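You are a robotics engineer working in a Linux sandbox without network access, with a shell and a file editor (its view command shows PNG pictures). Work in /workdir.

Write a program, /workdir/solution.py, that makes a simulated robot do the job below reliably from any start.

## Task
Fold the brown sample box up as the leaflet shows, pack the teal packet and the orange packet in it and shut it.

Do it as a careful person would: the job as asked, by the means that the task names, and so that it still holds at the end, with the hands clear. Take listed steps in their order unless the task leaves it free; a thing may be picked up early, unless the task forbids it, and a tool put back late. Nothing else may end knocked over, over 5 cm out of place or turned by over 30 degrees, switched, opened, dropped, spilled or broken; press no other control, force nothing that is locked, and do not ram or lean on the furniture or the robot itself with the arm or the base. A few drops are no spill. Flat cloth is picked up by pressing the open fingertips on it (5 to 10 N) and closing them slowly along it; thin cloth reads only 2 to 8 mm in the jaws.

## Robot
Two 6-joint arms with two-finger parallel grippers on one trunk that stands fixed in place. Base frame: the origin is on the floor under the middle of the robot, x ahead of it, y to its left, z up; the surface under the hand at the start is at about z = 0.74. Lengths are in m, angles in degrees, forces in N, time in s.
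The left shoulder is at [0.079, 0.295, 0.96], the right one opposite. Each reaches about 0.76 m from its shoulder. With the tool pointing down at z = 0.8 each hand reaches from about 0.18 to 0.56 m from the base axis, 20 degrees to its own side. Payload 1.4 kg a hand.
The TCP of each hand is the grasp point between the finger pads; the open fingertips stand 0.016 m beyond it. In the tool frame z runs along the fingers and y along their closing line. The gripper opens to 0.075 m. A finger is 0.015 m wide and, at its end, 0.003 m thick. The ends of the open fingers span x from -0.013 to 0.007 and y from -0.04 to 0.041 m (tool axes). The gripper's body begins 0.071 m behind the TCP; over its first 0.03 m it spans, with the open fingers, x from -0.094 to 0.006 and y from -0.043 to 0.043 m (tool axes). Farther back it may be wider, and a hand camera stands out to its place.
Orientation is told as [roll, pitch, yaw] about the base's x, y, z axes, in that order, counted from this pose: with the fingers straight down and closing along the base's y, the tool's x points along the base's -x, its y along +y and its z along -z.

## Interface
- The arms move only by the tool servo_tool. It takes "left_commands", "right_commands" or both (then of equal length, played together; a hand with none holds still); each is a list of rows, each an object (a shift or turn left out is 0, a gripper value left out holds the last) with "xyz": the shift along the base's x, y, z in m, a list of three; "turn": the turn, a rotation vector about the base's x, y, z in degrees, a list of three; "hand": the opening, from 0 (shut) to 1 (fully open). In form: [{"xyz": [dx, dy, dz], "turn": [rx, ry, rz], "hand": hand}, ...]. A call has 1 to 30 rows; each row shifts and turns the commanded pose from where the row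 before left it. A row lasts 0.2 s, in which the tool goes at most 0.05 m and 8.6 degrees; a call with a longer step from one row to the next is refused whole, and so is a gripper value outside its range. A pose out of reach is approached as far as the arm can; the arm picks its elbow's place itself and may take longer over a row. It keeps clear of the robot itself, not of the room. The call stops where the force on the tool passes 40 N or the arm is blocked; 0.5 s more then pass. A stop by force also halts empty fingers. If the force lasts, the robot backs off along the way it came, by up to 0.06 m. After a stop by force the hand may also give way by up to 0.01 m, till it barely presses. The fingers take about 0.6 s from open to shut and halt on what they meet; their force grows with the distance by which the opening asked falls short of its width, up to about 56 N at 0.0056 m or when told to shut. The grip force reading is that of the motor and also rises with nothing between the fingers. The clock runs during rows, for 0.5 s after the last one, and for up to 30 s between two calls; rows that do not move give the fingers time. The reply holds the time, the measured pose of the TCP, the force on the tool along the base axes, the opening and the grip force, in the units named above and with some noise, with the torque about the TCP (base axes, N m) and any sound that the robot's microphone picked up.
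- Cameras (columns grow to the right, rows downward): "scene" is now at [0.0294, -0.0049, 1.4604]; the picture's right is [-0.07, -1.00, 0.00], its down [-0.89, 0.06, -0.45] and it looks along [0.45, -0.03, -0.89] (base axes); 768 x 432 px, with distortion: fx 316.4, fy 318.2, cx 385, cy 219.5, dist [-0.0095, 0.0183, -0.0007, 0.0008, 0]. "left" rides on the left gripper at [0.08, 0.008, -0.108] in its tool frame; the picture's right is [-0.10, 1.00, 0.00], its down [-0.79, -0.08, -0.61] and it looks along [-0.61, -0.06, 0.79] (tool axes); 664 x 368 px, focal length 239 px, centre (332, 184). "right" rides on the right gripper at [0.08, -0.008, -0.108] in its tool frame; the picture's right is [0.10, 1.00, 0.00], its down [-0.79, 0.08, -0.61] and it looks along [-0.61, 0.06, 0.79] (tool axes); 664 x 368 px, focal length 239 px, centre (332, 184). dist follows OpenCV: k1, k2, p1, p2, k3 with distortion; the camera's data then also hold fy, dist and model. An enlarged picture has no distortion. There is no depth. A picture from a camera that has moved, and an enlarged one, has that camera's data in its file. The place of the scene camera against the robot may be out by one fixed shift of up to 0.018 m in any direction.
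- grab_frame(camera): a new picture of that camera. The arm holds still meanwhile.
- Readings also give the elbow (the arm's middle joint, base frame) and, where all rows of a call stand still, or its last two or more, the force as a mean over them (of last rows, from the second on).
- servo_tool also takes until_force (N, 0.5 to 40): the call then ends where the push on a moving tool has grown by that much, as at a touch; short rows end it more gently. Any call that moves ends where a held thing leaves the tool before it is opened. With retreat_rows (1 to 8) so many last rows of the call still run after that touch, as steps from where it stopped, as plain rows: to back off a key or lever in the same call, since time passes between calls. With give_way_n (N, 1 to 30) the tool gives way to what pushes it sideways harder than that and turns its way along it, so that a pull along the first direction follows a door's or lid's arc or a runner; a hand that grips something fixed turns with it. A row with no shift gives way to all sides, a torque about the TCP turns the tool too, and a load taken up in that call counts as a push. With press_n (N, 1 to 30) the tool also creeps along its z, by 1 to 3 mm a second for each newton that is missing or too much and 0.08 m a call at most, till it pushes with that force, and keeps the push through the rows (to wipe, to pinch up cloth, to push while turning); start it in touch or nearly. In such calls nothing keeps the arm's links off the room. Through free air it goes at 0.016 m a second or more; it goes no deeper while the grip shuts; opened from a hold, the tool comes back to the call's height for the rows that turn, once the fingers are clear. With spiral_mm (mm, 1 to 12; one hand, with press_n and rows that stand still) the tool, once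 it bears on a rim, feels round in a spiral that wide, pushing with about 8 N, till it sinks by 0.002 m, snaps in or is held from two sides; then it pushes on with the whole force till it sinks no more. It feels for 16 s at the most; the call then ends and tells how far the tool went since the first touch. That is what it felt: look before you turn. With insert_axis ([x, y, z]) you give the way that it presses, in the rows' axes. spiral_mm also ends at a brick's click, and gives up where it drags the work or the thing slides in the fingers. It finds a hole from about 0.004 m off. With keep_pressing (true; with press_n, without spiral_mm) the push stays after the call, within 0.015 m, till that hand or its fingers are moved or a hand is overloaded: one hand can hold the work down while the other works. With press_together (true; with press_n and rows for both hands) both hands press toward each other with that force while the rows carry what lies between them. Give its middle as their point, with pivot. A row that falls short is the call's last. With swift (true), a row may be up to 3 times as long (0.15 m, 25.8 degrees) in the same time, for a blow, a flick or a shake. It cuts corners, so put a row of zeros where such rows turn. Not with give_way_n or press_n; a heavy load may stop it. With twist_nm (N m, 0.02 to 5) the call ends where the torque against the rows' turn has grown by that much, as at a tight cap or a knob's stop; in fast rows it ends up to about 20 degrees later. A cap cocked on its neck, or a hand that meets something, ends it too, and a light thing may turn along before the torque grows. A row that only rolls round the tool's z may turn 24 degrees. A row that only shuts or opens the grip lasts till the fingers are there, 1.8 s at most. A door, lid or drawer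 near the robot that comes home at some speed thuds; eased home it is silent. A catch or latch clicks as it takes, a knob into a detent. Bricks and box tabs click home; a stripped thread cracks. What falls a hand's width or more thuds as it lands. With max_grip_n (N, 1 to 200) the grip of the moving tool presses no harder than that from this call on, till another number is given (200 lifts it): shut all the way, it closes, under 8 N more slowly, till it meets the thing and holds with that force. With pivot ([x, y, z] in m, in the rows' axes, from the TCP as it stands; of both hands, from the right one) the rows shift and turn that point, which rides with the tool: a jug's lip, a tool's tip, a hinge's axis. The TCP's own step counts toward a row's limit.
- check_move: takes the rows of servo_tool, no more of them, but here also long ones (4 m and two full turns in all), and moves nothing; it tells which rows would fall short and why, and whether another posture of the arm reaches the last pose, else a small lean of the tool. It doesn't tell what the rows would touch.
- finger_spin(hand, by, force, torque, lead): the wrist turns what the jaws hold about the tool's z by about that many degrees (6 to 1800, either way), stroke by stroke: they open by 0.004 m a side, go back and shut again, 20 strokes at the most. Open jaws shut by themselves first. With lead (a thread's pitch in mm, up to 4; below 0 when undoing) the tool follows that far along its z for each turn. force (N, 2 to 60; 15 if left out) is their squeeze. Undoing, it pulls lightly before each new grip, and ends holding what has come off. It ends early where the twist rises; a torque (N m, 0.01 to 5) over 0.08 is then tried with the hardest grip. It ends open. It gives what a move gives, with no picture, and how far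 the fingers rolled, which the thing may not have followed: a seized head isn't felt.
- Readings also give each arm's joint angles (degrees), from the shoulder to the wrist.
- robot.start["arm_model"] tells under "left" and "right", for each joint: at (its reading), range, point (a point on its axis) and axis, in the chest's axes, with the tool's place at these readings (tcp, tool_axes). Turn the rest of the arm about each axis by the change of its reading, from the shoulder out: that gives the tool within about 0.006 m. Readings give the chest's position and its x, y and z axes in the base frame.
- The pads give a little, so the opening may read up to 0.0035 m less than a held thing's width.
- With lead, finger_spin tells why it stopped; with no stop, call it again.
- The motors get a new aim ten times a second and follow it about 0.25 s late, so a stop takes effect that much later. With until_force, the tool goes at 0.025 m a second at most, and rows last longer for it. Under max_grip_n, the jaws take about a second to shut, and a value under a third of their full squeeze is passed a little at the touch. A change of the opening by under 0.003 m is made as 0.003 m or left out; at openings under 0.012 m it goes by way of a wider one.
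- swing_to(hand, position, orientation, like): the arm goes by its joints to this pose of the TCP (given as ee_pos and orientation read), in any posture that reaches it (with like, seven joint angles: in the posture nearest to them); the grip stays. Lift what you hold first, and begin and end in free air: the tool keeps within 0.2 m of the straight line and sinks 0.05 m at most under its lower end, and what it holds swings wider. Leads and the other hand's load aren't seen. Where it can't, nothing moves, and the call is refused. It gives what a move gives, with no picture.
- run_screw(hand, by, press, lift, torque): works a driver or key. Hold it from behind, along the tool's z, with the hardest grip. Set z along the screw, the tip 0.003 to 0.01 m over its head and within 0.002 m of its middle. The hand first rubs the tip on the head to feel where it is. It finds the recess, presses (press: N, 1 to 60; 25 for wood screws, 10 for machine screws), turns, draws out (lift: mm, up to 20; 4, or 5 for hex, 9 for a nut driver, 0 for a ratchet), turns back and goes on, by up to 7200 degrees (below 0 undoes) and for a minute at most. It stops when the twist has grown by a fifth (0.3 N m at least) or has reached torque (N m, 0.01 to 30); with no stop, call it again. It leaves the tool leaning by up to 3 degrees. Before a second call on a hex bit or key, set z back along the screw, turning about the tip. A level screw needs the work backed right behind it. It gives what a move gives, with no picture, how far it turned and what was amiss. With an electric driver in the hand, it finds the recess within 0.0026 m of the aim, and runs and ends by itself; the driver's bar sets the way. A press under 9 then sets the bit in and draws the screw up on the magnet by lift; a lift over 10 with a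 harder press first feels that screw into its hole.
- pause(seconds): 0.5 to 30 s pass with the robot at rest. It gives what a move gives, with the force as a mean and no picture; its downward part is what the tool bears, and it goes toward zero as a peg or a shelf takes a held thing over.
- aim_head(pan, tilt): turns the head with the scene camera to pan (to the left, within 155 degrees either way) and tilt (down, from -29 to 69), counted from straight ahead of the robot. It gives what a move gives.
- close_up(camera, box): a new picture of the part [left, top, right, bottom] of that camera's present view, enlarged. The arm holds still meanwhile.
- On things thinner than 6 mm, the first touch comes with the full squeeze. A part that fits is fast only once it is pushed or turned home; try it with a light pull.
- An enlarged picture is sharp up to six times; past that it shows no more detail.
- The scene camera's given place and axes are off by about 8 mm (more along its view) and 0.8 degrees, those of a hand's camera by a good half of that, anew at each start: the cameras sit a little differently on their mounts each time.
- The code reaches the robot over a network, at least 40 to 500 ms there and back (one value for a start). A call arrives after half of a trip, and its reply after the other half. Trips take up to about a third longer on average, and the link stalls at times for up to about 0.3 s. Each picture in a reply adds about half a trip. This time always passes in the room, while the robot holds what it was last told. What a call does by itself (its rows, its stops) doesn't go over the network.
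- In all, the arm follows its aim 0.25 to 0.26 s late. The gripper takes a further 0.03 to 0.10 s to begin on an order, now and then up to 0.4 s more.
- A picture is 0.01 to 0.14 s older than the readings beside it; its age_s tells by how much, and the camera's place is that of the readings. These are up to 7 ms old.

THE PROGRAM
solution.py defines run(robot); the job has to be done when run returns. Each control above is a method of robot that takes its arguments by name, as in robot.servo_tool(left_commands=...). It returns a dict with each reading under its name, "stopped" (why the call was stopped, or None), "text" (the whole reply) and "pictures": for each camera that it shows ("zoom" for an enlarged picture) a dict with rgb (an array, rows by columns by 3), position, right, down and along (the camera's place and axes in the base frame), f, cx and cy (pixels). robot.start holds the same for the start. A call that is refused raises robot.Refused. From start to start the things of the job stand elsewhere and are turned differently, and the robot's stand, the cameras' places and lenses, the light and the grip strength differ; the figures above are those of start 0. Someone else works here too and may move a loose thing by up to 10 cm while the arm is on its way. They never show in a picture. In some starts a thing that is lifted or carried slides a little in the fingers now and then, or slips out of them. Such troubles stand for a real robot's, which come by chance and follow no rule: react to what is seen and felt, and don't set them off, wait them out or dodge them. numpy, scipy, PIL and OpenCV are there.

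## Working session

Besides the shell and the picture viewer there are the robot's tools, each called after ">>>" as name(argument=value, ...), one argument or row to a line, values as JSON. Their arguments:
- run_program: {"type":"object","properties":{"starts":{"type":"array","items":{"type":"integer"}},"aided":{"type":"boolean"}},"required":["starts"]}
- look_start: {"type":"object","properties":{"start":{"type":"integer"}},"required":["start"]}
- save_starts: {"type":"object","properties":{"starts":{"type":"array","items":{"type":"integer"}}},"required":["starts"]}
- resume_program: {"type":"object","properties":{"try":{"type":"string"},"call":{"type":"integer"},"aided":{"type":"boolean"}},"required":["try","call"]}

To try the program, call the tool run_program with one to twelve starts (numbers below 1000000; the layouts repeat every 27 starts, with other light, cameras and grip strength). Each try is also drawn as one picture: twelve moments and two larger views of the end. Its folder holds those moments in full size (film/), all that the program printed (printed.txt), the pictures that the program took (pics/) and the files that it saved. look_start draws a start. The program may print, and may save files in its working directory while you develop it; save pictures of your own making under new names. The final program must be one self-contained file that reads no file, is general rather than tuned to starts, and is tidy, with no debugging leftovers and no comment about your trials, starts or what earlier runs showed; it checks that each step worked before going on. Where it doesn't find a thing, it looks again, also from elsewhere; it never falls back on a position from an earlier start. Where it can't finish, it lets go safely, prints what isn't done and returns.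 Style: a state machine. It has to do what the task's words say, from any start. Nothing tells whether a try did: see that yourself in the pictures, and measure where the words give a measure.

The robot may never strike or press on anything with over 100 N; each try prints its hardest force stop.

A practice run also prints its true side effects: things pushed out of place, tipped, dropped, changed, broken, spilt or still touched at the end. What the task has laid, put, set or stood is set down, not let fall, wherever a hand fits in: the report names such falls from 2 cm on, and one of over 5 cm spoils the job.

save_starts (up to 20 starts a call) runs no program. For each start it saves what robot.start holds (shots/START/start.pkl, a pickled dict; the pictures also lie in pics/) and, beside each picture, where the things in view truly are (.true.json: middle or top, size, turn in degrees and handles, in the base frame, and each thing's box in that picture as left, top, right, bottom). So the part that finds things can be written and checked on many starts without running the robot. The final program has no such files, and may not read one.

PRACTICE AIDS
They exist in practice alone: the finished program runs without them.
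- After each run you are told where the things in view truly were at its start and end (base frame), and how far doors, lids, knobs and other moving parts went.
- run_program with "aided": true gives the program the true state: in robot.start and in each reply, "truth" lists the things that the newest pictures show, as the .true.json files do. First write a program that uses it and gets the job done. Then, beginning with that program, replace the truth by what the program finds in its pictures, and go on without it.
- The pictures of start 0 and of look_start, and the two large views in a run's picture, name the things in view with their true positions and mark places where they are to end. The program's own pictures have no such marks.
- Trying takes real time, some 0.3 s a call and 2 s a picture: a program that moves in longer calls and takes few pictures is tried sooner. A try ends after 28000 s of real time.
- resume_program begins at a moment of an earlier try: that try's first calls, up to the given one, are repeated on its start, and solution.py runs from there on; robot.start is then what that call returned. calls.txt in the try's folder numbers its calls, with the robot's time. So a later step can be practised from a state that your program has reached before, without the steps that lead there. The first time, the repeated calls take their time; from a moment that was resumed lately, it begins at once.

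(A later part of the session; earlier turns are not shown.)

```bash
cd /workdir; cat src/c_model.py src/d_vision.py
```

```text
# ---------------------------------------------------------------- the carton

HALF = 1.5 * MM


class Panel:
    """One flat part of the blank. Its outline (mm) starts and ends at its hinge."""

    def __init__(self, parent, outward, outline):
        self.parent = parent
        self.outline = np.array([[x, y, 0.0] for x, y in outline]) * MM
        self.pivot = (self.outline[0] + self.outline[-1]) / 2
        self.outward = np.array([*outward, 0.0])
        self.axis = np.cross(self.outward, UP)
        hull = cv2.convexHull(np.float32(outline))[:, 0] * MM
        along = np.roll(hull, -1, 0) - hull
        self.normals = along[:, ::-1] * [1, -1] / np.linalg.norm(along, axis=1)[:, None]
        self.offsets = (self.normals * hull).sum(1)
        low, high = self.outline.min(0), self.outline.max(0)
        grid = np.array([[x, y, 0.0] for x in steps(low[0], high[0], 7 * MM) for y in steps(low[1], high[1], 7 * MM)])
        rim = [steps(a, b, 5 * MM) for a, b in zip(self.outline, self.outline[1:])]
        self.dots = np.vstack([grid[self.covers(grid, -MM)], *rim])

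    def covers(self, flat, rim=0.0):
        return (flat[:, :2] @ self.normals.T - self.offsets).max(1) < rim


def blank():
    """The blank with x to its right, y toward the lid and the middle of the base at the origin."""
    def even(half):
        return half + [(-x, y) for x, y in half[::-1]]

    panels = {"base": Panel(None, (0, 0), even([(71.5, -61.5), (71.5, 61.5)]))}
    for s, tag in ((1, "+"), (-1, "-")):
        def sided(points):
            return [(s * x, y) for x, y in points]

        side = "side" + tag
        panels[side] = Panel("base", (s, 0), sided([(71.5, -58.3), (118.5, -58.3), (118.5, 58.3), (71.5, 58.3)]))
        panels["front ear" + tag] = Panel(side, (0, -1), sided(
            [(74.1, -58.3), (74.1, -117.6), (106.5, -117.6), (116.8, -98), (116.8, -58.3)]))
        panels["back ear" + tag] = Panel(side, (0, 1), sided(
            [(74.1, 58.3), (74.1, 114), (106.8, 114), (116.8, 94), (116.8, 58.3)]))
    panels["front"] = Panel("base", (0, -1), even([(72.6, -61.5), (72.6, -109.6)]))
    panels["top"] = Panel("front", (0, -1), even([(68.3, -109.6), (68.3, -116.5)]))
    panels["inner"] = Panel("top", (0, -1), even(
        [(65.3, -116.5), (65.3, -161.5), (56, -161.5), (54, -164.5), (23.5, -164.5), (21.5, -161.5)]))
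    panels["back"] = Panel("base", (0, 1), even([(71.1, 61.5), (71.1, 109.6)]))
    panels["lid"] = Panel("back", (0, 1), even([(67.2, 109.6), (67.2, 222.7)]))
    panels["flap"] = Panel("lid", (0, 1), even([(61.5, 222.7), (50.6, 262.3)]))
    for s, tag in ((1, "+"), (-1, "-")):
        panels["wing" + tag] = Panel("lid", (s, 0), [(s * x, y) for x, y in [
            (67.2, 115.8), (74.2, 117.4), (83.2, 123.4), (93.3, 136.4), (106.5, 160.5), (106.5, 200.7), (67.2, 216)]])
    return panels


PANELS = blank()
NAMES = list(PANELS)
HINGES = NAMES[1:]
SLOTS = [np.array([[s * 20.7, -57, 0], [s * 57, -57, 0], [s * 57, -52.4, 0], [s * 20.7, -52.4, 0]]) * MM
         for s in (1, -1)]


def carried_by(name):
    """The panel and all that hangs on it."""
    found = [name]
    for other in NAMES:
        if PANELS[other].parent in found:
            found.append(other)
    return found


class Carton:
    """Where the base lies and how far (degrees) each crease is folded."""

    def __init__(self, pose, angles=None):
        self.pose = pose
        self.angles = {**dict.fromkeys(HINGES, 0.0), **(angles or {})}
        self.frames = {"base": pose}
        for name in HINGES:
            panel = PANELS[name]
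            self.frames[name] = self.frames[panel.parent] @ Pose.about(panel.pivot, panel.axis, self.angles[name])

    @classmethod
    def lying(cls, x, y, yaw, angles=None):
        return cls(Pose([x, y, TABLE + HALF], turn(UP, yaw)), angles)

    @property
    def yaw(self):
        return heading(self.pose.R[:, 0])

    def bent(self, angles):
        return Carton(self.pose, {**self.angles, **angles})

    def moved(self, motion):
        return Carton(motion @ self.pose, self.angles)

    def at(self, x, y, z=0.0):
        return self.on("base", x, y, z)

    def on(self, name, x, y, z=0.0):
        """The place in the room of a point (mm) given on the flat blank."""
        return self.frames[name](np.array([x, y, z]) * MM)

    def hinge(self, name):
        """The middle and the axis of a crease in the room."""
        return self.frames[name](PANELS[name].pivot), self.frames[name].R @ PANELS[name].axis

    def corners(self, names=NAMES):
        return np.vstack([self.frames[n](PANELS[n].outline) for n in names])

    def dots(self, names=NAMES):
        return np.vstack([self.frames[n](PANELS[n].dots) for n in names])

    def pitched(self, y, degrees):
        """Tipped about the line across the blank at y (mm); above 0 the front rises."""
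        return self.moved(Pose.about(self.at(0, y), -self.pose.R[:, 0], degrees))

    def laid(self):
        return Carton.lying(*self.pose.p[:2], self.yaw, self.angles)


def between(start, end, share=1.0, size=20.0):
    """Cartons along the way from one to another, some millimetres or degrees apart."""
    spin = twist_of(end.pose.R @ start.pose.R.T)
    a, b = (np.array(list(carton.angles.values())) for carton in (start, end))
    distance, angle = start.pose.apart(end.pose)
    span = max(distance / MM / 2, angle, np.abs(b - a).max(), 1.0)
    return [Carton(Pose(start.pose.p + (end.pose.p - start.pose.p) * t, twist(spin * t) @ start.pose.R),
                   dict(zip(HINGES, a + (b - a) * t))) for t in steps(0, share, size / span)]


def through(cartons, size=20.0):
    return cartons[:1] + [c for a, b in zip(cartons, cartons[1:]) for c in between(a, b, size=size)[1:]]

# ---------------------------------------------------------------- seeing

def edge_marks(spacing=7 * MM):
    """Points along the blank's edges: panel, place, direction, outward normal, hinge or -1."""
    marks = []

    def add(index, a, b, inside, hinge=-1, skip=()):
        length = np.linalg.norm(b - a)
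        along = (b - a) / length
        out = np.cross(along, UP)
        out *= np.sign(out @ ((a + b) / 2 - inside))
        count = int(round(length / spacing))
        for k in range(count):
            p = a + (b - a) * (k + 0.5) / count
            if not any(child.covers((p + out * MM)[None])[0] for child in skip):
                marks.append((index, p, along, out, hinge))

    for index, (name, panel) in enumerate(PANELS.items()):
        children = [p for p in PANELS.values() if p.parent == name]
        middle = panel.outline.mean(0)
        for a, b in zip(panel.outline, panel.outline[1:]):
            if name != "base":
                add(index, a, b, middle, skip=children)
        if name != "base":
            add(index, panel.outline[-1], panel.outline[0], middle, index)
    for slot in SLOTS:
        for a, b in ((slot[0], slot[1]), (slot[2], slot[3])):
            add(0, a, b, (a + b) - slot.mean(0))
    return [np.array(column) for column in zip(*marks)]


MARK_PANEL, MARK_PLACE, MARK_ALONG, MARK_OUT, MARK_HINGE = edge_marks()
MARK_PARENT = np.array([NAMES.index(PANELS[NAMES[i]].parent or "base") for i in MARK_PANEL])
MOVED_BY = np.array([[NAMES[i] in carried_by(name) for name in HINGES] for i in MARK_PANEL])


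def step(x, at, width):
    return 0.5 + 0.5 * np.tanh((x - at) / width)


def tints(rgb, blur=0.8):
    """Log brightness, red over green and green over blue."""
    logs = np.log(cv2.GaussianBlur(np.float32(rgb), (0, 0), blur) + 4.0)
    return np.dstack([logs.mean(2), logs[..., 0] - logs[..., 1], logs[..., 1] - logs[..., 2]])


def grey_of(tint, guess):
    """The tint that grey things have in a picture, or the guess where it shows too few of them."""
    pixels = tint[::4, ::4].reshape(-1, 3)
    pixels = pixels[(pixels[:, 0] > np.percentile(pixels[:, 0], 90) - 0.9) & (pixels[:, 0] < 5.45), 1:]
    grey = np.array(guess)
    for reach in (0.22, 0.16, 0.12):
        near = pixels[np.linalg.norm(pixels - grey, axis=1) < reach]
        if len(near) < 0.08 * len(pixels):
            return np.array(guess)
        grey = np.median(near, axis=0)
    return grey


class View:
    """A picture with its camera, whose axes are the picture's right, down and along."""

    def __init__(self, picture, grey=(0.0, 0.05)):
        self.rgb = np.asarray(picture["rgb"])
        given = np.column_stack([picture["right"], picture["down"], picture["along"]])
        self.place(Pose(picture["position"], Rotation.from_matrix(given).as_matrix()))
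        self.f = np.array([picture["f"], picture.get("fy", picture["f"])], float)
        self.middle = np.array([picture["cx"], picture["cy"]], float) - 0.5
        self.size = np.array(self.rgb.shape[1::-1])
        if "dist" in picture:
            K = np.array([[self.f[0], 0, self.middle[0]], [0, self.f[1], self.middle[1]], [0, 0, 1]])
            self.rgb = cv2.undistort(self.rgb, K, np.array(picture["dist"], float))
        tint = tints(self.rgb)
        self.grey = grey_of(tint, grey)
        self.tint = tint - np.float32([0, *self.grey])
        red, yellow = cv2.GaussianBlur(self.tint[..., 1:], (0, 0), 0.8).transpose(2, 0, 1)
        self.card = np.float32(step(yellow, 0.2, 0.07) * step(red, 0.06, 0.05) * (1 - step(red, 0.6, 0.08)))
        self.layers = np.dstack([self.tint, self.card])
        self.screen = np.full(self.card.shape, 9.0, np.float32)

    def place(self, camera):
        self.camera, self.position, self.R = camera, camera.p, camera.R

    def hide_behind(self, bodies):
        """Note what these convex bodies, each a set of points, cover."""
        seen = [self.project(body) for body in bodies]
        seen = [(pixels[depth > 0.01], depth[depth > 0.01].min()) for pixels, depth in seen if (depth > 0.01).sum() > 3]
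        for pixels, depth in sorted(seen, key=lambda pair: -pair[1]):
            cv2.fillConvexPoly(self.screen, cv2.convexHull(np.int32(pixels)), float(depth))
        self.screen = cv2.erode(self.screen, np.ones((7, 7)))

    def project(self, points):
        local = (np.atleast_2d(points) - self.position) @ self.R
        depth = np.maximum(local[:, 2], 1e-3)
        return self.middle + self.f * local[:, :2] / depth[:, None], local[:, 2]

    def rays(self, pixels):
        pixels = np.atleast_2d(pixels)
        return np.column_stack([(pixels - self.middle) / self.f, np.ones(len(pixels))]) @ self.R.T

    def onto(self, pixels, height):
        rays = self.rays(pixels)
        return self.position + rays * ((height - self.position[2]) / rays[:, 2])[:, None]

    def shows(self, pixels, rim=3):
        return ((pixels > rim) & (pixels < self.size - 1 - rim)).all(-1)

    def read(self, layer, pixels):
        flat = np.float32(np.clip(pixels, -9e3, 9e3)).reshape(len(pixels), -1, 2)
        values = cv2.remap(layer, flat[..., 0], flat[..., 1], cv2.INTER_LINEAR, borderMode=cv2.BORDER_REPLICATE)
        return values.reshape(pixels.shape[:-1] + layer.shape[2:])


def first_hits(frames, eye, rays, skip=None, rim=0.0):
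    """How far along each ray (1 = its full length) it first meets a panel."""
    nearest = np.full(len(rays), np.inf)
    for index, name in enumerate(NAMES):
        frame = frames[name]
        start, way = (eye - frame.p) @ frame.R, rays @ frame.R
        reach = -start[2] / np.where(np.abs(way[:, 2]) < 1e-9, 1e-9, way[:, 2])
        hit = (reach > 0) & PANELS[name].covers(start + way * reach[:, None], rim)
        if skip is not None:
            hit &= (skip != index).all(0)
        nearest = np.where(hit, np.minimum(nearest, reach), nearest)
    return nearest


class Outline:
    """The edges of a carton that a view should show, with how each should look."""

    def __init__(self, carton, view, wanted=None):
        frames = carton.frames
        R = np.array([frames[n].R for n in NAMES])[MARK_PANEL]
        shift = np.array([frames[n].p for n in NAMES])[MARK_PANEL]
        place = np.einsum("nij,nj->ni", R, MARK_PLACE) + shift
        bend = np.array([0.0] + [carton.angles[n] for n in HINGES])[MARK_PANEL]
        crease = MARK_HINGE >= 0
        pixels, depth = view.project(place)
        keep = view.shows(pixels) & (depth > 0.03) & (depth < view.read(view.screen, pixels))
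        keep &= ~crease | (bend > 25)
        if wanted is not None:
            keep &= wanted
        ids = np.flatnonzero(keep)
        skip = np.array([MARK_PANEL[ids], np.where(crease[ids], MARK_PARENT[ids], -1)])
        lifted = place[ids] - view.position
        ids = ids[first_hits(frames, view.position, lifted, skip, 1.2 * MM) > 1 - 2.5 * MM / depth[ids]]

        R, place, pixels, crease = R[ids], place[ids], pixels[ids], crease[ids]
        along, out = np.einsum("nij,nj->ni", R, MARK_ALONG[ids]), np.einsum("nij,nj->ni", R, MARK_OUT[ids])
        sight = view.position - place
        face = R[:, :, 2] * np.sign((R[:, :, 2] * sight).sum(1))[:, None]
        tangent = view.project(place + along * MM)[0] - pixels
        scale = view.f[0] * MM / depth[ids]
        self.length = np.linalg.norm(tangent, axis=1)
        tangent /= self.length[:, None] + 1e-9
        normal = tangent[:, ::-1] * [1, -1]

        def across(offset):
            return ((view.project(place + offset)[0] - pixels) * normal).sum(1)

        normal *= np.where(across(out * MM) < 0, -1, 1)[:, None]
        near, far = across(face * HALF), across(-face * HALF)
        beyond = view.rays(pixels + normal * (np.maximum(4 * scale, 3))[:, None])
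        self.free = np.isinf(first_hits(frames, view.position, beyond, rim=MM))
        self.inner = np.where(crease & self.free, 1.5 * scale, near)
        self.outer = np.where(crease, self.inner, np.maximum(near, far))
        self.weight = np.where(crease & ~self.free, 0.4, 1.0) * np.minimum(self.length / scale * 1.5, 1)
        self.ids, self.place, self.pixels, self.depth = ids, place, pixels, depth[ids]
        self.tangent, self.normal, self.scale = tangent, normal, scale

    def likeness(self, view, offsets):
        """How much (0 to 1) the picture looks like each edge, when shifted across itself by the offsets."""
        def strip(shift):
            across = (offsets[None] + shift[:, None])[..., None, None] * self.normal[:, None, None]
            sideways = np.array([-1.0, -0.5, 0.0, 0.5, 1.0])[:, None] * (self.tangent * np.minimum(
                2.5 * self.length, 6)[:, None])[:, None, None]
            return view.read(view.layers, self.pixels[:, None, None] + across + sideways).mean(2)

        def contrast(a, b):
            change = np.linalg.norm((a - b)[..., :3] * [1, 1.5, 1.5], axis=-1)
            return change ** 2 / (change ** 2 + 0.2 ** 2)

        inside, outside = strip(self.inner - 3), strip(self.outer + 3)
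        edge = (contrast(strip(self.inner - 1), strip(self.inner + 1))
                + contrast(strip(self.outer - 1), strip(self.outer + 1))) / 2
        card = np.maximum(inside[..., 3], 0.15)
        return card * np.where(self.free[:, None], (0.15 + 0.85 * edge) * (1 - 0.85 * outside[..., 3]),
                               edge * (0.5 + 0.5 * outside[..., 3]))

    def pull(self, view, reach):
        """For each edge the shift (pixels) to its likeliest place within about reach, and the trust in it."""
        count = int(np.ceil(2.5 * reach / 0.75))
        offsets = np.arange(-count, count + 1) * 0.75
        like = self.likeness(view, offsets)
        shown = view.shows(self.pixels[:, None] + offsets[None, :, None] * self.normal[:, None])
        odds = like ** 3 * shown * np.exp(-0.5 * (offsets / reach) ** 2)
        total = odds.sum(1) + 1e-9
        shift = odds @ offsets / total
        spread = odds @ offsets ** 2 / total - shift ** 2
        return shift, self.weight * total / (total + 0.1) * reach ** 2 / (reach ** 2 + spread)

    def slopes(self, view):
        """Pixels across each edge per metre that its point moves in the room."""
        local = (self.place - view.position) @ view.R
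        g = self.normal * view.f / self.depth[:, None]
        return np.column_stack([g, -(g * local[:, :2]).sum(1) / self.depth]) @ view.R.T


def refine(carton, views, doubt, reaches=(8, 6, 4, 3, 2, 1.5, 1.5)):
    """Fit the carton's edges to the views.

    doubt gives the standard error of the first guess: "shift" (m) and "turn" (degrees) along
    the room's axes, and degrees under a crease's name. Returns the carton and the covariance left.
    """
    sigma = np.concatenate([np.broadcast_to(doubt.get("shift", 0.0), 3),
                            np.radians(np.broadcast_to(doubt.get("turn", 0.0), 3)),
                            np.radians([doubt.get(n, 0.0) for n in HINGES])]) + 1e-7
    first, state = carton, np.zeros(len(sigma))
    for reach in reaches:
        H, g = np.diag(sigma ** -2.0), -state / sigma ** 2
        for view in views:
            outline = Outline(carton, view)
            if not len(outline.ids):
                continue
            shift, trust = outline.pull(view, reach)
            slope = outline.slopes(view)
            J = [slope, np.cross(outline.place - carton.pose.p, slope)]
            for k, name in enumerate(HINGES):
                pivot, axis = carton.hinge(name)
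                way = np.cross(axis, outline.place - pivot)
                J.append(((way * slope).sum(1) * MOVED_BY[outline.ids, k])[:, None])
            J = np.hstack(J)
            weight = trust / (2.0 + 0.3 * reach ** 2)
            H += J.T @ (J * weight[:, None])
            g += J.T @ (shift * weight)
        state = state + np.linalg.solve(H, g)
        carton = Carton(Pose(first.pose.p + state[:3], twist(state[3:6]) @ first.pose.R),
                        {n: first.angles[n] + np.degrees(a) for n, a in zip(HINGES, state[6:])})
    return carton, np.linalg.inv(H)


def agreement(carton, views, slack=1.5, names=None):
    """The mean likeness of the edges that should show, and their number."""
    wanted = None if names is None else np.isin(MARK_PANEL, [NAMES.index(n) for n in names])
    total = count = 0.0
    for view in views:
        outline = Outline(carton, view, wanted)
        if len(outline.ids):
            like = outline.likeness(view, np.linspace(-slack, slack, 1 + 2 * int(np.ceil(slack)))).max(1)
            total += like @ outline.weight
            count += outline.weight.sum()
    return total / (count + 1e-6), count
```

```bash
cd /workdir; cat src/e_find.py src/f_rig.py
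```

```text
# ---------------------------------------------------------------- finding things

CELL = 4 * MM
MAP_X, MAP_Y = np.arange(0.0, 1.1, CELL), np.arange(-0.6, 0.7, CELL)
MAP = np.dstack([*np.meshgrid(MAP_X, MAP_Y, indexing="ij"), np.full((len(MAP_X), len(MAP_Y)), TABLE)])
PACKET = np.array([48, 75, 18]) * MM
PACKET_CORNERS = np.array(list(itertools.product((-0.5, 0.5), repeat=3))) * PACKET
PACKET_DOTS = np.array(list(itertools.product(*(steps(-h, h, 10 * MM) for h in PACKET / 2))))
COLOURS = ("teal", "orange")


def from_above(view, layer):
    """A layer of the view drawn on the map of the table's plane, and where the view shows that plane."""
    pixels = view.project(MAP.reshape(-1, 3))[0].reshape(*MAP.shape[:2], 2)
    return view.read(layer, pixels), view.shows(pixels) & (view.read(view.screen, pixels) > 5)


def blank_guesses(view):
    """Flat cartons that match the brown of the view best, one for each way round."""
    card, shown = from_above(view, view.card)
    brown = np.float32((card - 0.5) * shown)
    reach, found = 76, []
    padded = cv2.copyMakeBorder(brown, *[reach] * 4, cv2.BORDER_CONSTANT)
    for yaw in range(0, 360, 4):
        shape = np.zeros((2 * reach + 1,) * 2, np.float32)
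        for panel in PANELS.values():
            cells = (panel.outline @ turn(UP, yaw).T)[:, 1::-1] / CELL + reach
            cv2.fillPoly(shape, [np.int32(np.round(cells))], 1.0)
        match = cv2.matchTemplate(padded, 2 * shape - cv2.dilate(shape, np.ones((11, 11))), cv2.TM_CCORR)
        cell = np.unravel_index(match.argmax(), match.shape)
        found.append((match[cell], yaw, cell))
    best = max(found)
    other = max(f for f in found if abs(wrap(f[1] - best[1])) > 90)
    return [Carton.lying(*MAP[cell][:2], yaw) for _, yaw, cell in (best, other)]


def table_corner(view, carton):
    """The x of the table's front edge and the y of its right edge, from where its light top ends."""
    light = from_above(view, view.tint[..., 0])[0]
    middle = carton.at(0, 0)

    def edge(strip, places, low, high):
        rise = np.percentile(strip[4:] - strip[:-4], 60, axis=1)
        rise = np.where((places[2:-2] > low) & (places[2:-2] < high), np.maximum(rise, 0), 0)
        near = np.abs(np.arange(len(rise)) - rise.argmax()) < 5
        return np.average(places[2:-2][near], weights=rise[near] ** 2 + 1e-9)

    right = edge(light[(MAP_X > 0.32) & (MAP_X < 0.5)].T, MAP_Y, middle[1] - 0.45, middle[1])
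    front = edge(light[:, (MAP_Y > right) & (MAP_Y < 0.3)], MAP_X, 0.1, middle[0])
    return front, right


def other_things(view, corner, known):
    """Points on all that stands on the table besides the known bodies, taken as half as tall as it looks long."""
    tint, shown = from_above(view, view.tint)
    light = np.uint8(np.clip(tint[..., 0] * 45, 0, 255))
    odd = np.abs(np.float32(light) - cv2.medianBlur(light, 31)) > 0.33 * 45
    odd |= np.linalg.norm(tint[..., 1:], axis=2) > 0.3
    covered = np.zeros(odd.shape, np.uint8)
    for body in known:
        flat = view.onto(view.project(body)[0], TABLE)
        cv2.fillConvexPoly(covered, cv2.convexHull(np.int32((flat - MAP[0, 0])[:, 1::-1] / CELL)), 1)
    odd &= shown & (cv2.dilate(covered, np.ones((9, 9))) == 0)
    odd &= (MAP[..., 0] > corner[0] + 0.03) & (MAP[..., 1] > corner[1] + 0.02)
    odd = cv2.morphologyEx(np.uint8(odd), cv2.MORPH_CLOSE, np.ones((9, 9)))
    points = [np.zeros((0, 3))]
    for contour in cv2.findContours(odd, cv2.RETR_EXTERNAL, cv2.CHAIN_APPROX_NONE)[0]:
        rim = MAP[contour[::3, 0, 1], contour[::3, 0, 0]]
        if cv2.contourArea(contour) > 20:
            away = np.linalg.norm((rim - view.position)[:, :2], axis=1)
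            height = np.clip(np.ptp(rim[:, 0]) * (view.position[2] - TABLE) / away.min() / 2, 0.04, 0.35)
            points += [rim[away < away.min() + 0.15] + z * UP for z in steps(0.01, height, 0.025)]
    points = np.vstack(points)
    return points[points[:, 0] < 0.9]


def packet_mask(view, colour):
    red, yellow = view.tint[..., 1], view.tint[..., 2]
    mask = (red < -0.4) & (np.abs(yellow) < 0.2) if colour == "teal" else (red > 0.47) & (yellow > 0.4)
    return cv2.medianBlur(np.uint8(mask & (view.screen > 5)), 3)


def find_packet(view, colour, floor=TABLE):
    """The pose of a packet that lies flat at that height, from the outline of its colour, or None."""
    mask = cv2.morphologyEx(packet_mask(view, colour), cv2.MORPH_CLOSE, np.ones((5, 5)))
    ways = np.array([toward(a)[:2] for a in range(0, 360, 10)])
    best = (2.0 * MM, None)
    for contour in cv2.findContours(mask, cv2.RETR_EXTERNAL, cv2.CHAIN_APPROX_NONE)[0]:
        rim = np.float64(contour[:, 0])
        flat = view.onto(rim, floor + PACKET[2])
        area = cv2.contourArea(cv2.convexHull(np.float32(flat[:, :2]))) / (PACKET[0] * PACKET[1])
        if not 0.6 < area < 2.2 or not view.shows(rim, 1).all():
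            continue
        extent = (rim @ ways.T).max(0) + 0.5
        scale = view.project(flat.mean(0))[1][0] / view.f[0]

        def lying(x):
            return Pose([x[0], x[1], floor + PACKET[2] / 2], turn(UP, x[2]))

        def misfit(x):
            return ((view.project(lying(x)(PACKET_CORNERS))[0] @ ways.T).max(0) - extent) * scale - x[3]

        for yaw in (0, 60, 120):
            fit = least_squares(misfit, [*flat.mean(0)[:2], yaw, 0], x_scale=[MM, MM, 1, MM], loss="soft_l1", f_scale=MM)
            error = np.abs(fit.fun).mean() + max(0.0, abs(fit.x[3]) - 2 * MM - scale) / 2
            if error < best[0]:
                best = (error, lying(fit.x))
    return best[1]


# ---------------------------------------------------------------- keeping clear

TRUNK = np.array([[x, y, z] for x in (-0.1, 0.145) for y in (-0.36, 0.36) for z in (0.86, 0.9)])
ROOMY = 0.02
ELBOW_ROOM = 0.012
NOTHING = np.zeros((0, 3))


class Obstacles:
    """The table, the robot's trunk, a cloud of points on the things and one on the other arm."""

    def __init__(self, corner, points=NOTHING, rival=NOTHING):
        self.corner, self.points, self.rival = corner, points, rival

    def plus(self, *clouds):
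        return Obstacles(self.corner, np.vstack([self.points, *clouds]), self.rival)

    def beside(self, arm, postures, opening):
        """With that arm in each of these postures."""
        bodies = [body for joints in postures for body in arm.bodies(joints, opening)]
        return Obstacles(self.corner, self.points, np.vstack([self.rival, *bodies]))

    def above_table(self, points):
        return np.max([points[:, 2] - TABLE, self.corner[0] - points[:, 0], self.corner[1] - points[:, 1]], axis=0)

    def gaps(self, arm, joints, opening):
        """How far the fingers, and the rest of the arm, keep clear."""
        pose, links = arm.pose_of(joints), arm.links(joints)
        skin = hand_skin(pose, opening)
        fixed = np.minimum(self.above_table(skin), (skin - TRUNK[-1])[:, ::2].max(1))
        count = 2 * len(FINGER_SKIN)
        found = [(fixed[:count].min(), min(fixed[count:].min(), (self.above_table(links) - LINK_RADII).min()))]
        for points, room in ((self.points, 0.0), (self.rival, ELBOW_ROOM)):
            fingers, body = hand_gaps(pose, opening, points)
            found.append((fingers - room, min(body, (cdist(points, links) - LINK_RADII).min(initial=1.0)) - room))
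        return np.min(found, axis=0)

    def gap(self, arm, joints, opening):
        return min(self.gaps(arm, joints, opening))


def route(arm, goal, obstacles, opening):
    """A path of joints from where the arm is to the goal that keeps clear of the obstacles."""
    ends = [(arm.pose_of(q), obstacles.gap(arm, q, opening)) for q in (arm.wanted, goal)]
    rng = np.random.default_rng(0)

    def clear(joints):
        pose = arm.pose_of(joints)
        needed = min(ROOMY, *(gap - 2 * MM + 0.15 * max(0.0, pose.apart(end)[0] - 0.01) for end, gap in ends))
        return obstacles.gap(arm, joints, opening) > needed

    def above(pose, joints, daring):
        lifted = arm.joints_for(pose.back(rng.uniform(0, 0.08)) + UP * rng.uniform(0, 0.14)
                                + rng.normal(0, 0.08 * daring, 3))
        if spare(lifted) < 2:
            lifted = joints - [0, rng.uniform(4, 25), 0, 0, 0, 0]
        return np.clip(lifted + rng.normal(0, 8 * daring, 6), LOWEST + 2, HIGHEST - 2)

    found = []
    for attempt in range(600):
        stations = [arm.wanted, goal]
        if attempt:
            stations[1:1] = [above(pose, q, min(1.0, attempt / 200)) for (pose, _), q in zip(ends, stations)]
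        if attempt > 30 and attempt % 2:
            stations.insert(2, np.clip((stations[1] + stations[2]) / 2 + rng.normal([0, -20, 0, 0, 0, 0], 15),
                                       LOWEST + 2, HIGHEST - 2))
        path = np.vstack([steps(a, b, 1.5)[1:] for a, b in zip(stations, stations[1:])])
        if all(clear(q) for q in rng.permutation(path)):
            found.append(path)
            if not attempt or len(found) == 3:
                break
    if not found:
        raise Trouble(f"no free way for the {arm.name} arm")
    return min(found, key=len)


# ---------------------------------------------------------------- driving the robot

class Rig:
    """The robot with its two arms and three cameras, in true coordinates."""

    def __init__(self, robot):
        self.robot = robot
        self.left, self.right = self.arms = Arm("left", robot.start), Arm("right", robot.start)
        self.head_mount = Pose()
        self.greys = {}

    def other(self, arm):
        return self.left if arm is self.right else self.right

    def call(self, name, **arguments):
        try:
            reply = getattr(self.robot, name)(**arguments)
        except self.robot.Refused as refusal:
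            raise Trouble(f"{name} was refused: {refusal}") from None
        if "left_ee_pos" in reply:
            for arm in self.arms:
                arm.take(reply)
        return reply

    def play(self, rows, **options):
        """Run each arm's rows together."""
        count = max(map(len, rows.values()))
        rows = {arm: own + [{"xyz": [0, 0, 0]}] * (count - len(own)) for arm, own in rows.items()}
        for first in range(0, count, 30):
            reply = self.call("servo_tool", **options,
                              **{arm.name + "_commands": own[first:first + 30] for arm, own in rows.items()})
            if reply["stopped"] or "out of reach" in reply["text"]:
                for arm in rows:
                    arm.forget_aim()
                raise Trouble(f"a move was cut short ({reply['stopped'] or 'out of reach'})")

    def drive(self, paths, pace=1.0, openings=None):
        """Lead each arm along its path of joints, all ending together; pace 1 is about 0.15 m a second."""
        paths = {arm: np.vstack([arm.wanted, path]) for arm, path in paths.items()}
        lengths = {}
        for arm, path in paths.items():
            poses = [arm.pose_of(q) for q in path]
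            strides = np.array([a.apart(b) for a, b in zip(poses, poses[1:])]) / [0.03, 6.0]
            strides = np.maximum(strides.max(1), np.abs(np.diff(path, axis=0)).max(1) / 7)
            lengths[arm] = np.cumsum([0, *(strides + 1e-6)])
        count = math.ceil(max(length[-1] for length in lengths.values()) / pace)
        rows = {}
        for arm, path in paths.items():
            marks = np.linspace(0, lengths[arm][-1], count + 1)[1:]
            stations = np.column_stack([np.interp(marks, lengths[arm], joint) for joint in path.T])
            rows[arm] = [row for q in stations for row in arm.rows_to(q)]
            if openings and arm in openings:
                arm.opening = openings[arm]
                rows[arm][0]["hand"] = arm.opening / WIDE
        self.play(rows)

    def follow(self, arm, poses, pace=0.5):
        """Lead the tool in straight lines through the poses."""
        poses = [arm.goal, *poses]
        path = [arm.joints_for(pose) for a, b in zip(poses, poses[1:]) for pose in a.line_to(b)]
        if min(map(spare, path)) < -1:
            raise Trouble(f"the {arm.name} arm cannot reach that far")
        self.drive({arm: path}, pace)

    def settle(self, arm, within=1.0 * MM):
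        """Take out what the arm, in free air, has fallen short of its goal."""
        for _ in range(4):
            distance, angle = arm.pose.apart(arm.goal)
            if distance < within and angle < 700 * within:
                break
            arm.learn_lag()
            self.play({arm: arm.rows_to(arm.wanted)})

    def grip(self, arm, opening, **options):
        arm.opening = opening
        self.play({arm: [{"hand": opening / WIDE}, {"xyz": [0, 0, 0]}]}, **options)

    def wait(self, seconds):
        self.call("pause", seconds=seconds)

    def swing(self, arm, joints):
        """Go by the robot's own joint move, which also sets what the motors are told."""
        pose = arm.chain(joints)[3]
        orientation = Rotation.from_matrix(pose.R @ np.diag([-1.0, 1.0, -1.0])).as_euler("xyz", degrees=True)
        self.call("swing_to", hand=arm.name, position=pose.p.tolist(), orientation=orientation.tolist())
        arm.aim, arm.wanted, arm.way = pose, joints, np.zeros(6)

    def view(self, camera, box=None):
        """A new picture with its camera put in its true place."""
        if box is None:
            picture = self.call("grab_frame", camera=camera)["pictures"][camera]
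        else:
            picture = self.call("close_up", camera=camera, box=[int(v) for v in box])["pictures"]["zoom"]
        view = View(picture, self.greys.get(camera, (0.0, 0.05)))
        self.greys.setdefault(camera, view.grey)
        view.arm = next((arm for arm in self.arms if arm.name == camera), None)
        view.given = view.arm.read.inverse() @ view.camera if view.arm else view.camera
        view.joints = view.arm.joints if view.arm else None
        view.place(self.camera_of(view))
        own = len(FINGER) * 2 + 1
        view.hide_behind([TRUNK] + [body for arm in self.arms
                                    for body in arm.bodies(arm.joints, arm.width)[:own if arm is view.arm else None]])
        return view

    def camera_of(self, view):
        if view.arm is None:
            return view.given @ self.head_mount
        return view.arm.pose_of(view.joints) @ view.given @ view.arm.mount


class Calibration:
    """Finds the errors of the joints' readings and of the cameras' mounts from views of the blank lying still."""

    ARM_DOUBT = [1.0, 2.0, 2.0, 3.0, 3.0, 3.0] + [0.004] * 3 + [0.01] * 3
    DOUBT = np.array(2 * ARM_DOUBT + [0.009] * 3 + [0.012] * 3 + [0.05, 0.05, 10.0])
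    SLACK = np.diag([0.7 * MM] * 3 + [0.003] * 3) ** 2

    def __init__(self, rig, carton):
        self.rig, self.first, self.carton = rig, carton, carton
        self.state = np.zeros(len(self.DOUBT))
        self.sightings = {}

    def put(self, state):
        values = state * self.DOUBT
        for arm, own in zip(self.rig.arms, (values[:12], values[12:24])):
            arm.errors, arm.mount = own[:6], Pose(own[6:9], twist(own[9:]))
        self.rig.head_mount = Pose(values[24:27], twist(values[27:30]))
        return Pose(self.first.pose.p + [*values[30:32], 0], turn(UP, values[32]) @ self.first.pose.R)

    def misfit(self, state):
        blank, misses = self.put(state), []
        for view, (camera, seen, weight) in self.sightings.items():
            expected = camera @ self.rig.camera_of(view).inverse() @ blank
            miss = weight @ np.concatenate([expected.p - seen.p, cv2.Rodrigues(expected.R @ seen.R.T)[0][:, 0]])
            misses.append(miss / (1 + miss @ miss / 40) ** 0.35)
        return np.concatenate([state, *misses])

    def sight(self, view, reaches):
        """Fit the blank in one view; tells whether it was found there."""
        view.place(self.rig.camera_of(view))
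        fits = [refine(self.carton, [view], {"shift": 0.02, "turn": 5}, r) for r in (reaches, (4, 3, 2, 1.5, 1.5))]
        (match, count), (seen, covariance) = max(((agreement(fit[0], [view]), fit) for fit in fits), key=lambda f: f[0])
        self.sightings.pop(view, None)
        if match > 0.2 and count > 25:
            weight = np.linalg.cholesky(np.linalg.inv(covariance[:6, :6] + self.SLACK)).T
            self.sightings[view] = view.camera, seen.pose, weight
        return view in self.sightings

    def solve(self):
        self.state = least_squares(self.misfit, self.state, method="lm", xtol=1e-4, ftol=1e-5).x
        self.carton = Carton(self.put(self.state))
```

```bash
cd /workdir; cat src/g_plan.py src/h_work.py
```

```text
# ---------------------------------------------------------------- choosing grips

PINCHED = 3 * MM
AJAR = 26 * MM
RUN_UP = 0.045


class Pinch:
    """The fingers on both faces of a panel, with their tips out (mm) from its crease and along it from its middle.

    They point at the crease but for the lean (degrees); flip tells which way round the hand is.
    """

    def __init__(self, arm, name, out, along, lean, flip):
        panel = PANELS[name]
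        self.arm, self.name, self.choice = arm, name, (out, int(along), int(lean), flip)
        pointing = panel.axis * math.sin(math.radians(lean)) - panel.outward * math.cos(math.radians(lean))
        self.local = tips_at(panel.pivot + (panel.outward * out + panel.axis * along) * MM, axes(pointing, flip * UP))

    def on(self, carton):
        return carton.frames[self.name] @ self.local

    def entry(self, standing, first):
        """The pose for the first carton, shifted so that the panel, as it stands, lies midway between the fingers."""
        pose = self.on(first)
        return pose + pose.R[:, 1] * (pose.R[:, 1] @ (self.on(standing).p - pose.p))

    def sweep(self, standing, plan):
        """The joints by which the arm takes this pinch and leads the carton through the plan."""
        poses = [self.entry(standing, plan[0]).back(RUN_UP)] + [self.on(carton) for carton in through(plan, 25)]
        return [joints for joints in map(self.arm.joints_for, poses) if joints is not None]

    def clear_of(self, carton):
        """The points of the carton that these fingers must not touch."""
        flat = [n for n in carried_by(self.name) if n == self.name or abs(carton.angles[n]) < 12]
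        return carton.dots([n for n in NAMES if n not in flat])


def pinches(arm, name, outs, alongs, leans):
    return [Pinch(arm, name, *choice) for choice in itertools.product(outs, alongs, leans, (1, -1))]


def downward(leans):
    """Tool axes all round that lean so many degrees from straight down."""
    return [turn(toward(way), lean) @ axes(-UP, toward(spin))
            for lean in leans for way in range(0, 360 if lean else 1, 45) for spin in range(0, 360, 45)]


def ease(arm, stages, floor=-9.0):
    """How safely (1 or more is ample, 0 is at a limit) the arm passes stages of pose, opening and obstacles.

    The rating is given up once it falls under the floor.
    """
    score, path = 2.0, []
    for pose, _, _ in stages:
        path.append(arm.joints_for(pose))
        score = min(score, spare(path[-1]) / 8)
        if score <= floor:
            return score
    for joints, (_, opening, obstacles) in zip(path, stages):
        fingers, body = obstacles.gaps(arm, joints, opening)
        score = min(score, (fingers - HALF) / 0.004, (body - HALF) / 0.012)
        if score <= floor:
            break
    return score


def easiest(options, rate, enough=1.2):
    """The first option rated as enough, or else the best one, with its rating."""
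    best, top = None, -1.0
    for option in options:
        score = rate(option, top)
        if score > top:
            best, top = option, score
            if top >= enough:
                break
    return best, top


def best_pinch(options, cartons, obstacles, standing=None, enough=1.2):
    """The easiest pinch that leads the carton through these states, after being taken on the standing one."""
    cartons = through(cartons, 9)
    checked = [*cartons[-1:0:-3], cartons[0]]
    during = [obstacles.plus(options[0].clear_of(carton)) for carton in checked]
    before = standing and obstacles.plus(standing.dots())

    def rate(pinch, floor):
        score = 2.0
        for carton in checked + cartons:
            score = min(score, spare(pinch.arm.joints_for(pinch.on(carton))) / 8)
            if score <= floor:
                return score
        stages = [(pinch.on(carton), PINCHED, rest) for carton, rest in zip(checked, during)]
        if standing:
            entry = pinch.entry(standing, cartons[0])
            stages += [(entry.back(way), AJAR, before) for way in (0, RUN_UP / 2, RUN_UP)]
        return min(score, ease(pinch.arm, stages, floor))

    return easiest(options, rate, enough)


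def best_pin(arm, carton, spots, obstacles, shift=np.zeros(3), enough=1.3):
    """The easiest pose that presses on one of these spots (mm) where the table backs it, with room to shift."""
    places = [carton.at(x, y, 1.5) for x, y in spots]
    places = [place for place in places if (place[:2] - obstacles.corner).min() > 0.012]
    obstacles = obstacles.plus(carton.dots())
    options = [tips_at(place, R) for lean in (0, 15, 30, 42, 54) for R in downward([lean]) for place in places]
    return easiest(options, lambda pose, floor: ease(
        arm, [(pose + part * shift + z * UP, 0.0, obstacles) for part, z in ((0, 0.012), (1, 0.03))], floor), enough)


# ---------------------------------------------------------------- skills

CAMERA_IN_TOOL = np.array([0.08, 0.0, -0.108])
SIGHT_IN_TOOL = unit([-0.3, 0.0, 0.95])
PARKED = np.array([45.0, 10.0, 95.0, 74.0, 0.0, 5.0])
LEAN_ON = 8 * MM
PRESS_ON = 14 * MM
SLIP = 1.1


class Bench:
    """What is known of the table and the things on it, and the skills that work with them."""

    def __init__(self, robot):
        self.rig = Rig(robot)
        self.left, self.right = self.rig.arms
        self.rng = np.random.default_rng(0)
        self.carton = None
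        self.corner = (0.0, -1.0)
        self.things = np.zeros((0, 3))
        self.packets = {}
        self.held = {}
        self.overview = None

    def surroundings(self, arm=None, but=None):
        """All but the carton and the packet named; the other arm counts if this one is given."""
        clouds = [pose(PACKET_DOTS) for colour, pose in self.packets.items() if colour != but]
        found = Obstacles(self.corner, self.things).plus(*clouds)
        other = self.rig.other(arm)
        return found.beside(other, [other.joints], other.width) if arm else found

    def obstacles(self, arm):
        return self.surroundings(arm).plus(self.carton.dots())

    def travel(self, arm, goal, opening=None, obstacles=None):
        """Go through free air to a pose or to joints."""
        joints = arm.joints_for(goal) if isinstance(goal, Pose) else goal
        if spare(joints) < 0:
            raise Trouble(f"the {arm.name} arm cannot reach there")
        opening = arm.opening if opening is None else opening
        path = route(arm, joints, obstacles or self.obstacles(arm), max(opening, arm.opening))
        self.rig.drive({arm: path}, openings={arm: opening})

    def park(self, arm):
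        self.travel(arm, PARKED * [arm.side, 1, 1, 1, 1, arm.side], WIDE)

    def lookouts(self, arm, target, obstacles, gap, count, far=0.27):
        """Joints from which the hand's camera has the target in plain sight."""
        found = []
        for _ in range(200 * count):
            R = axes(turn(toward(self.rng.uniform(0, 360)), self.rng.uniform(0, 60)) @ -UP,
                     toward(self.rng.uniform(0, 360)))
            joints = arm.joints_for(Pose(target - R @ (SIGHT_IN_TOOL * self.rng.uniform(0.18, far) + CAMERA_IN_TOOL), R))
            if spare(joints) > 6 and (R @ SIGHT_IN_TOOL)[2] < -0.55 and obstacles.gap(arm, joints, WIDE) > gap:
                found.append(joints)
                if len(found) == count:
                    break
        return found

    def stand_by(self, arm):
        """Take the hand to its own side of the carton, where its camera looks at it."""
        self.let_go(arm)
        middle = self.carton.at(0, 0, 25)
        options = self.lookouts(arm, middle, self.obstacles(arm), 0.03, 60, far=0.33)

        def cost(joints):
            beside = (arm.side * (hand_skin(arm.pose_of(joints), WIDE) - middle)[:, 1]).min()
            return 3000 * max(0.0, 0.12 - beside) + np.abs(joints - arm.wanted).max()

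        if options:
            self.travel(arm, min(options, key=cost), WIDE)
        else:
            self.park(arm)

    def close_view(self, points):
        """An enlarged picture of these points from the scene camera."""
        pixels = self.overview.project(points)[0]
        middle, size = (pixels.max(0) + pixels.min(0)) / 2, self.overview.size
        half = min(max(((np.ptp(pixels, axis=0) + 30) / size).max(), 0.2), 1.0) * size / 2
        middle = np.clip(middle, half, size - half)
        return self.rig.view("scene", [*(middle - half), *(middle + half)])

    def look(self, **doubt):
        """Measure the carton anew."""
        views = [self.close_view(self.carton.corners())] + [self.rig.view(arm.name) for arm in self.rig.arms]
        self.carton = self.measure(views, doubt)

    def measure(self, views, doubt):
        return refine(self.carton, views, {"shift": (0.02, 0.02, 0), "turn": (0, 0, 8), **doubt}, (16, 10, 6, 4, 3, 2, 1.5))[0]

    def choose(self, options, plan, obstacles=None, least=0.2):
        """The pinch, out of these, that best leads the carton through the plan."""
        pinch, score = best_pinch(options, plan, obstacles or self.surroundings(), self.carton)
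        self.note("pinch", options[0].arm.name, options[0].name, round(score, 2), pinch and pinch.choice)
        if score < least:
            raise Trouble(f"the {options[0].arm.name} hand has no good grip on the {options[0].name}")
        return pinch

    def make_way(self, arm, postures):
        """Take the other hand, if it is idle, out of the way of these postures."""
        other = self.rig.other(arm)
        swept = Obstacles(self.corner).beside(arm, postures, AJAR)
        if other not in self.held and swept.gap(other, other.joints, other.width) < 0.05:
            self.park(other)

    def take(self, pinch, plan, **doubt):
        """Close the fingers on the panel, after a last look; returns the plan fitted to where the carton lies."""
        arm, expected = pinch.arm, self.carton
        self.let_go(arm)
        self.make_way(arm, pinch.sweep(self.carton, plan))
        self.travel(arm, pinch.entry(self.carton, plan[0]).back(RUN_UP), AJAR)
        self.look(**{pinch.name: 6, **doubt})
        plan = [carton.moved(self.carton.laid().pose @ expected.laid().pose.inverse()) for carton in plan]
        pose = pinch.entry(self.carton, plan[0])
        self.rig.follow(arm, [pose.back(RUN_UP)])
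        self.rig.settle(arm, 2 * MM)
        self.rig.follow(arm, [pose])
        self.rig.settle(arm)
        self.held[arm] = pinch
        self.rig.grip(arm, 0.0, max_grip_n=200)
        if not 1 * MM < arm.width < 5 * MM:
            raise Trouble(f"the {arm.name} fingers did not close on the {pinch.name}")
        self.carton = plan[0]
        return plan

    def grasp(self, options, plan, least=0.2):
        """Have one of these pinches on the carton, fit for the plan; keeps a grip that will do."""
        arm = options[0].arm
        obstacles = self.surroundings(arm if self.rig.other(arm) in self.held else None)
        held = self.held.get(arm)
        if held and held.name == options[0].name and best_pinch([held], plan, obstacles)[1] > max(least, 0.6):
            self.make_way(arm, held.sweep(self.carton, plan)[1:])
            return plan
        return self.take(self.choose(options, plan, obstacles, least), plan)

    def lead(self, arm, *cartons, press=LEAN_ON, pace=0.6):
        """Bring the carton by the pinched panel through these states, leaning on the table."""
        states = through([self.carton, *cartons], 8)
        self.rig.follow(arm, [self.held[arm].on(carton) + -press * UP for carton in states], pace)
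        self.carton = states[-1]

    def let_go(self, arm):
        if arm in self.held:
            if self.held.pop(arm):
                self.rig.grip(arm, AJAR)
            self.rig.follow(arm, [Pose(arm.pose.p, arm.goal.R).back(RUN_UP)])

    def pin(self, arm, pose):
        """Press the carton onto the table with the shut fingertips."""
        self.let_go(arm)
        self.make_way(arm, [arm.joints_for(pose)])
        self.travel(arm, pose + 0.03 * UP, 0.0)
        self.rig.settle(arm, 3 * MM)
        self.held[arm] = None
        self.rig.follow(arm, [pose + -PRESS_ON * UP], 0.3)

    def slide(self, shift):
        """Push the flat blank along the table under the right hand's fingertips."""
        pose, score = best_pin(self.right, self.carton, [(-20, 30), (-20, 0), (-20, -30)], self.surroundings(), shift)
        if score < 0.3:
            raise Trouble("the blank is out of reach")
        self.pin(self.right, pose)
        self.rig.follow(self.right, [self.right.goal + SLIP * shift], 0.3)
        self.carton = self.carton.moved(Pose(shift))
        self.let_go(self.right)
```

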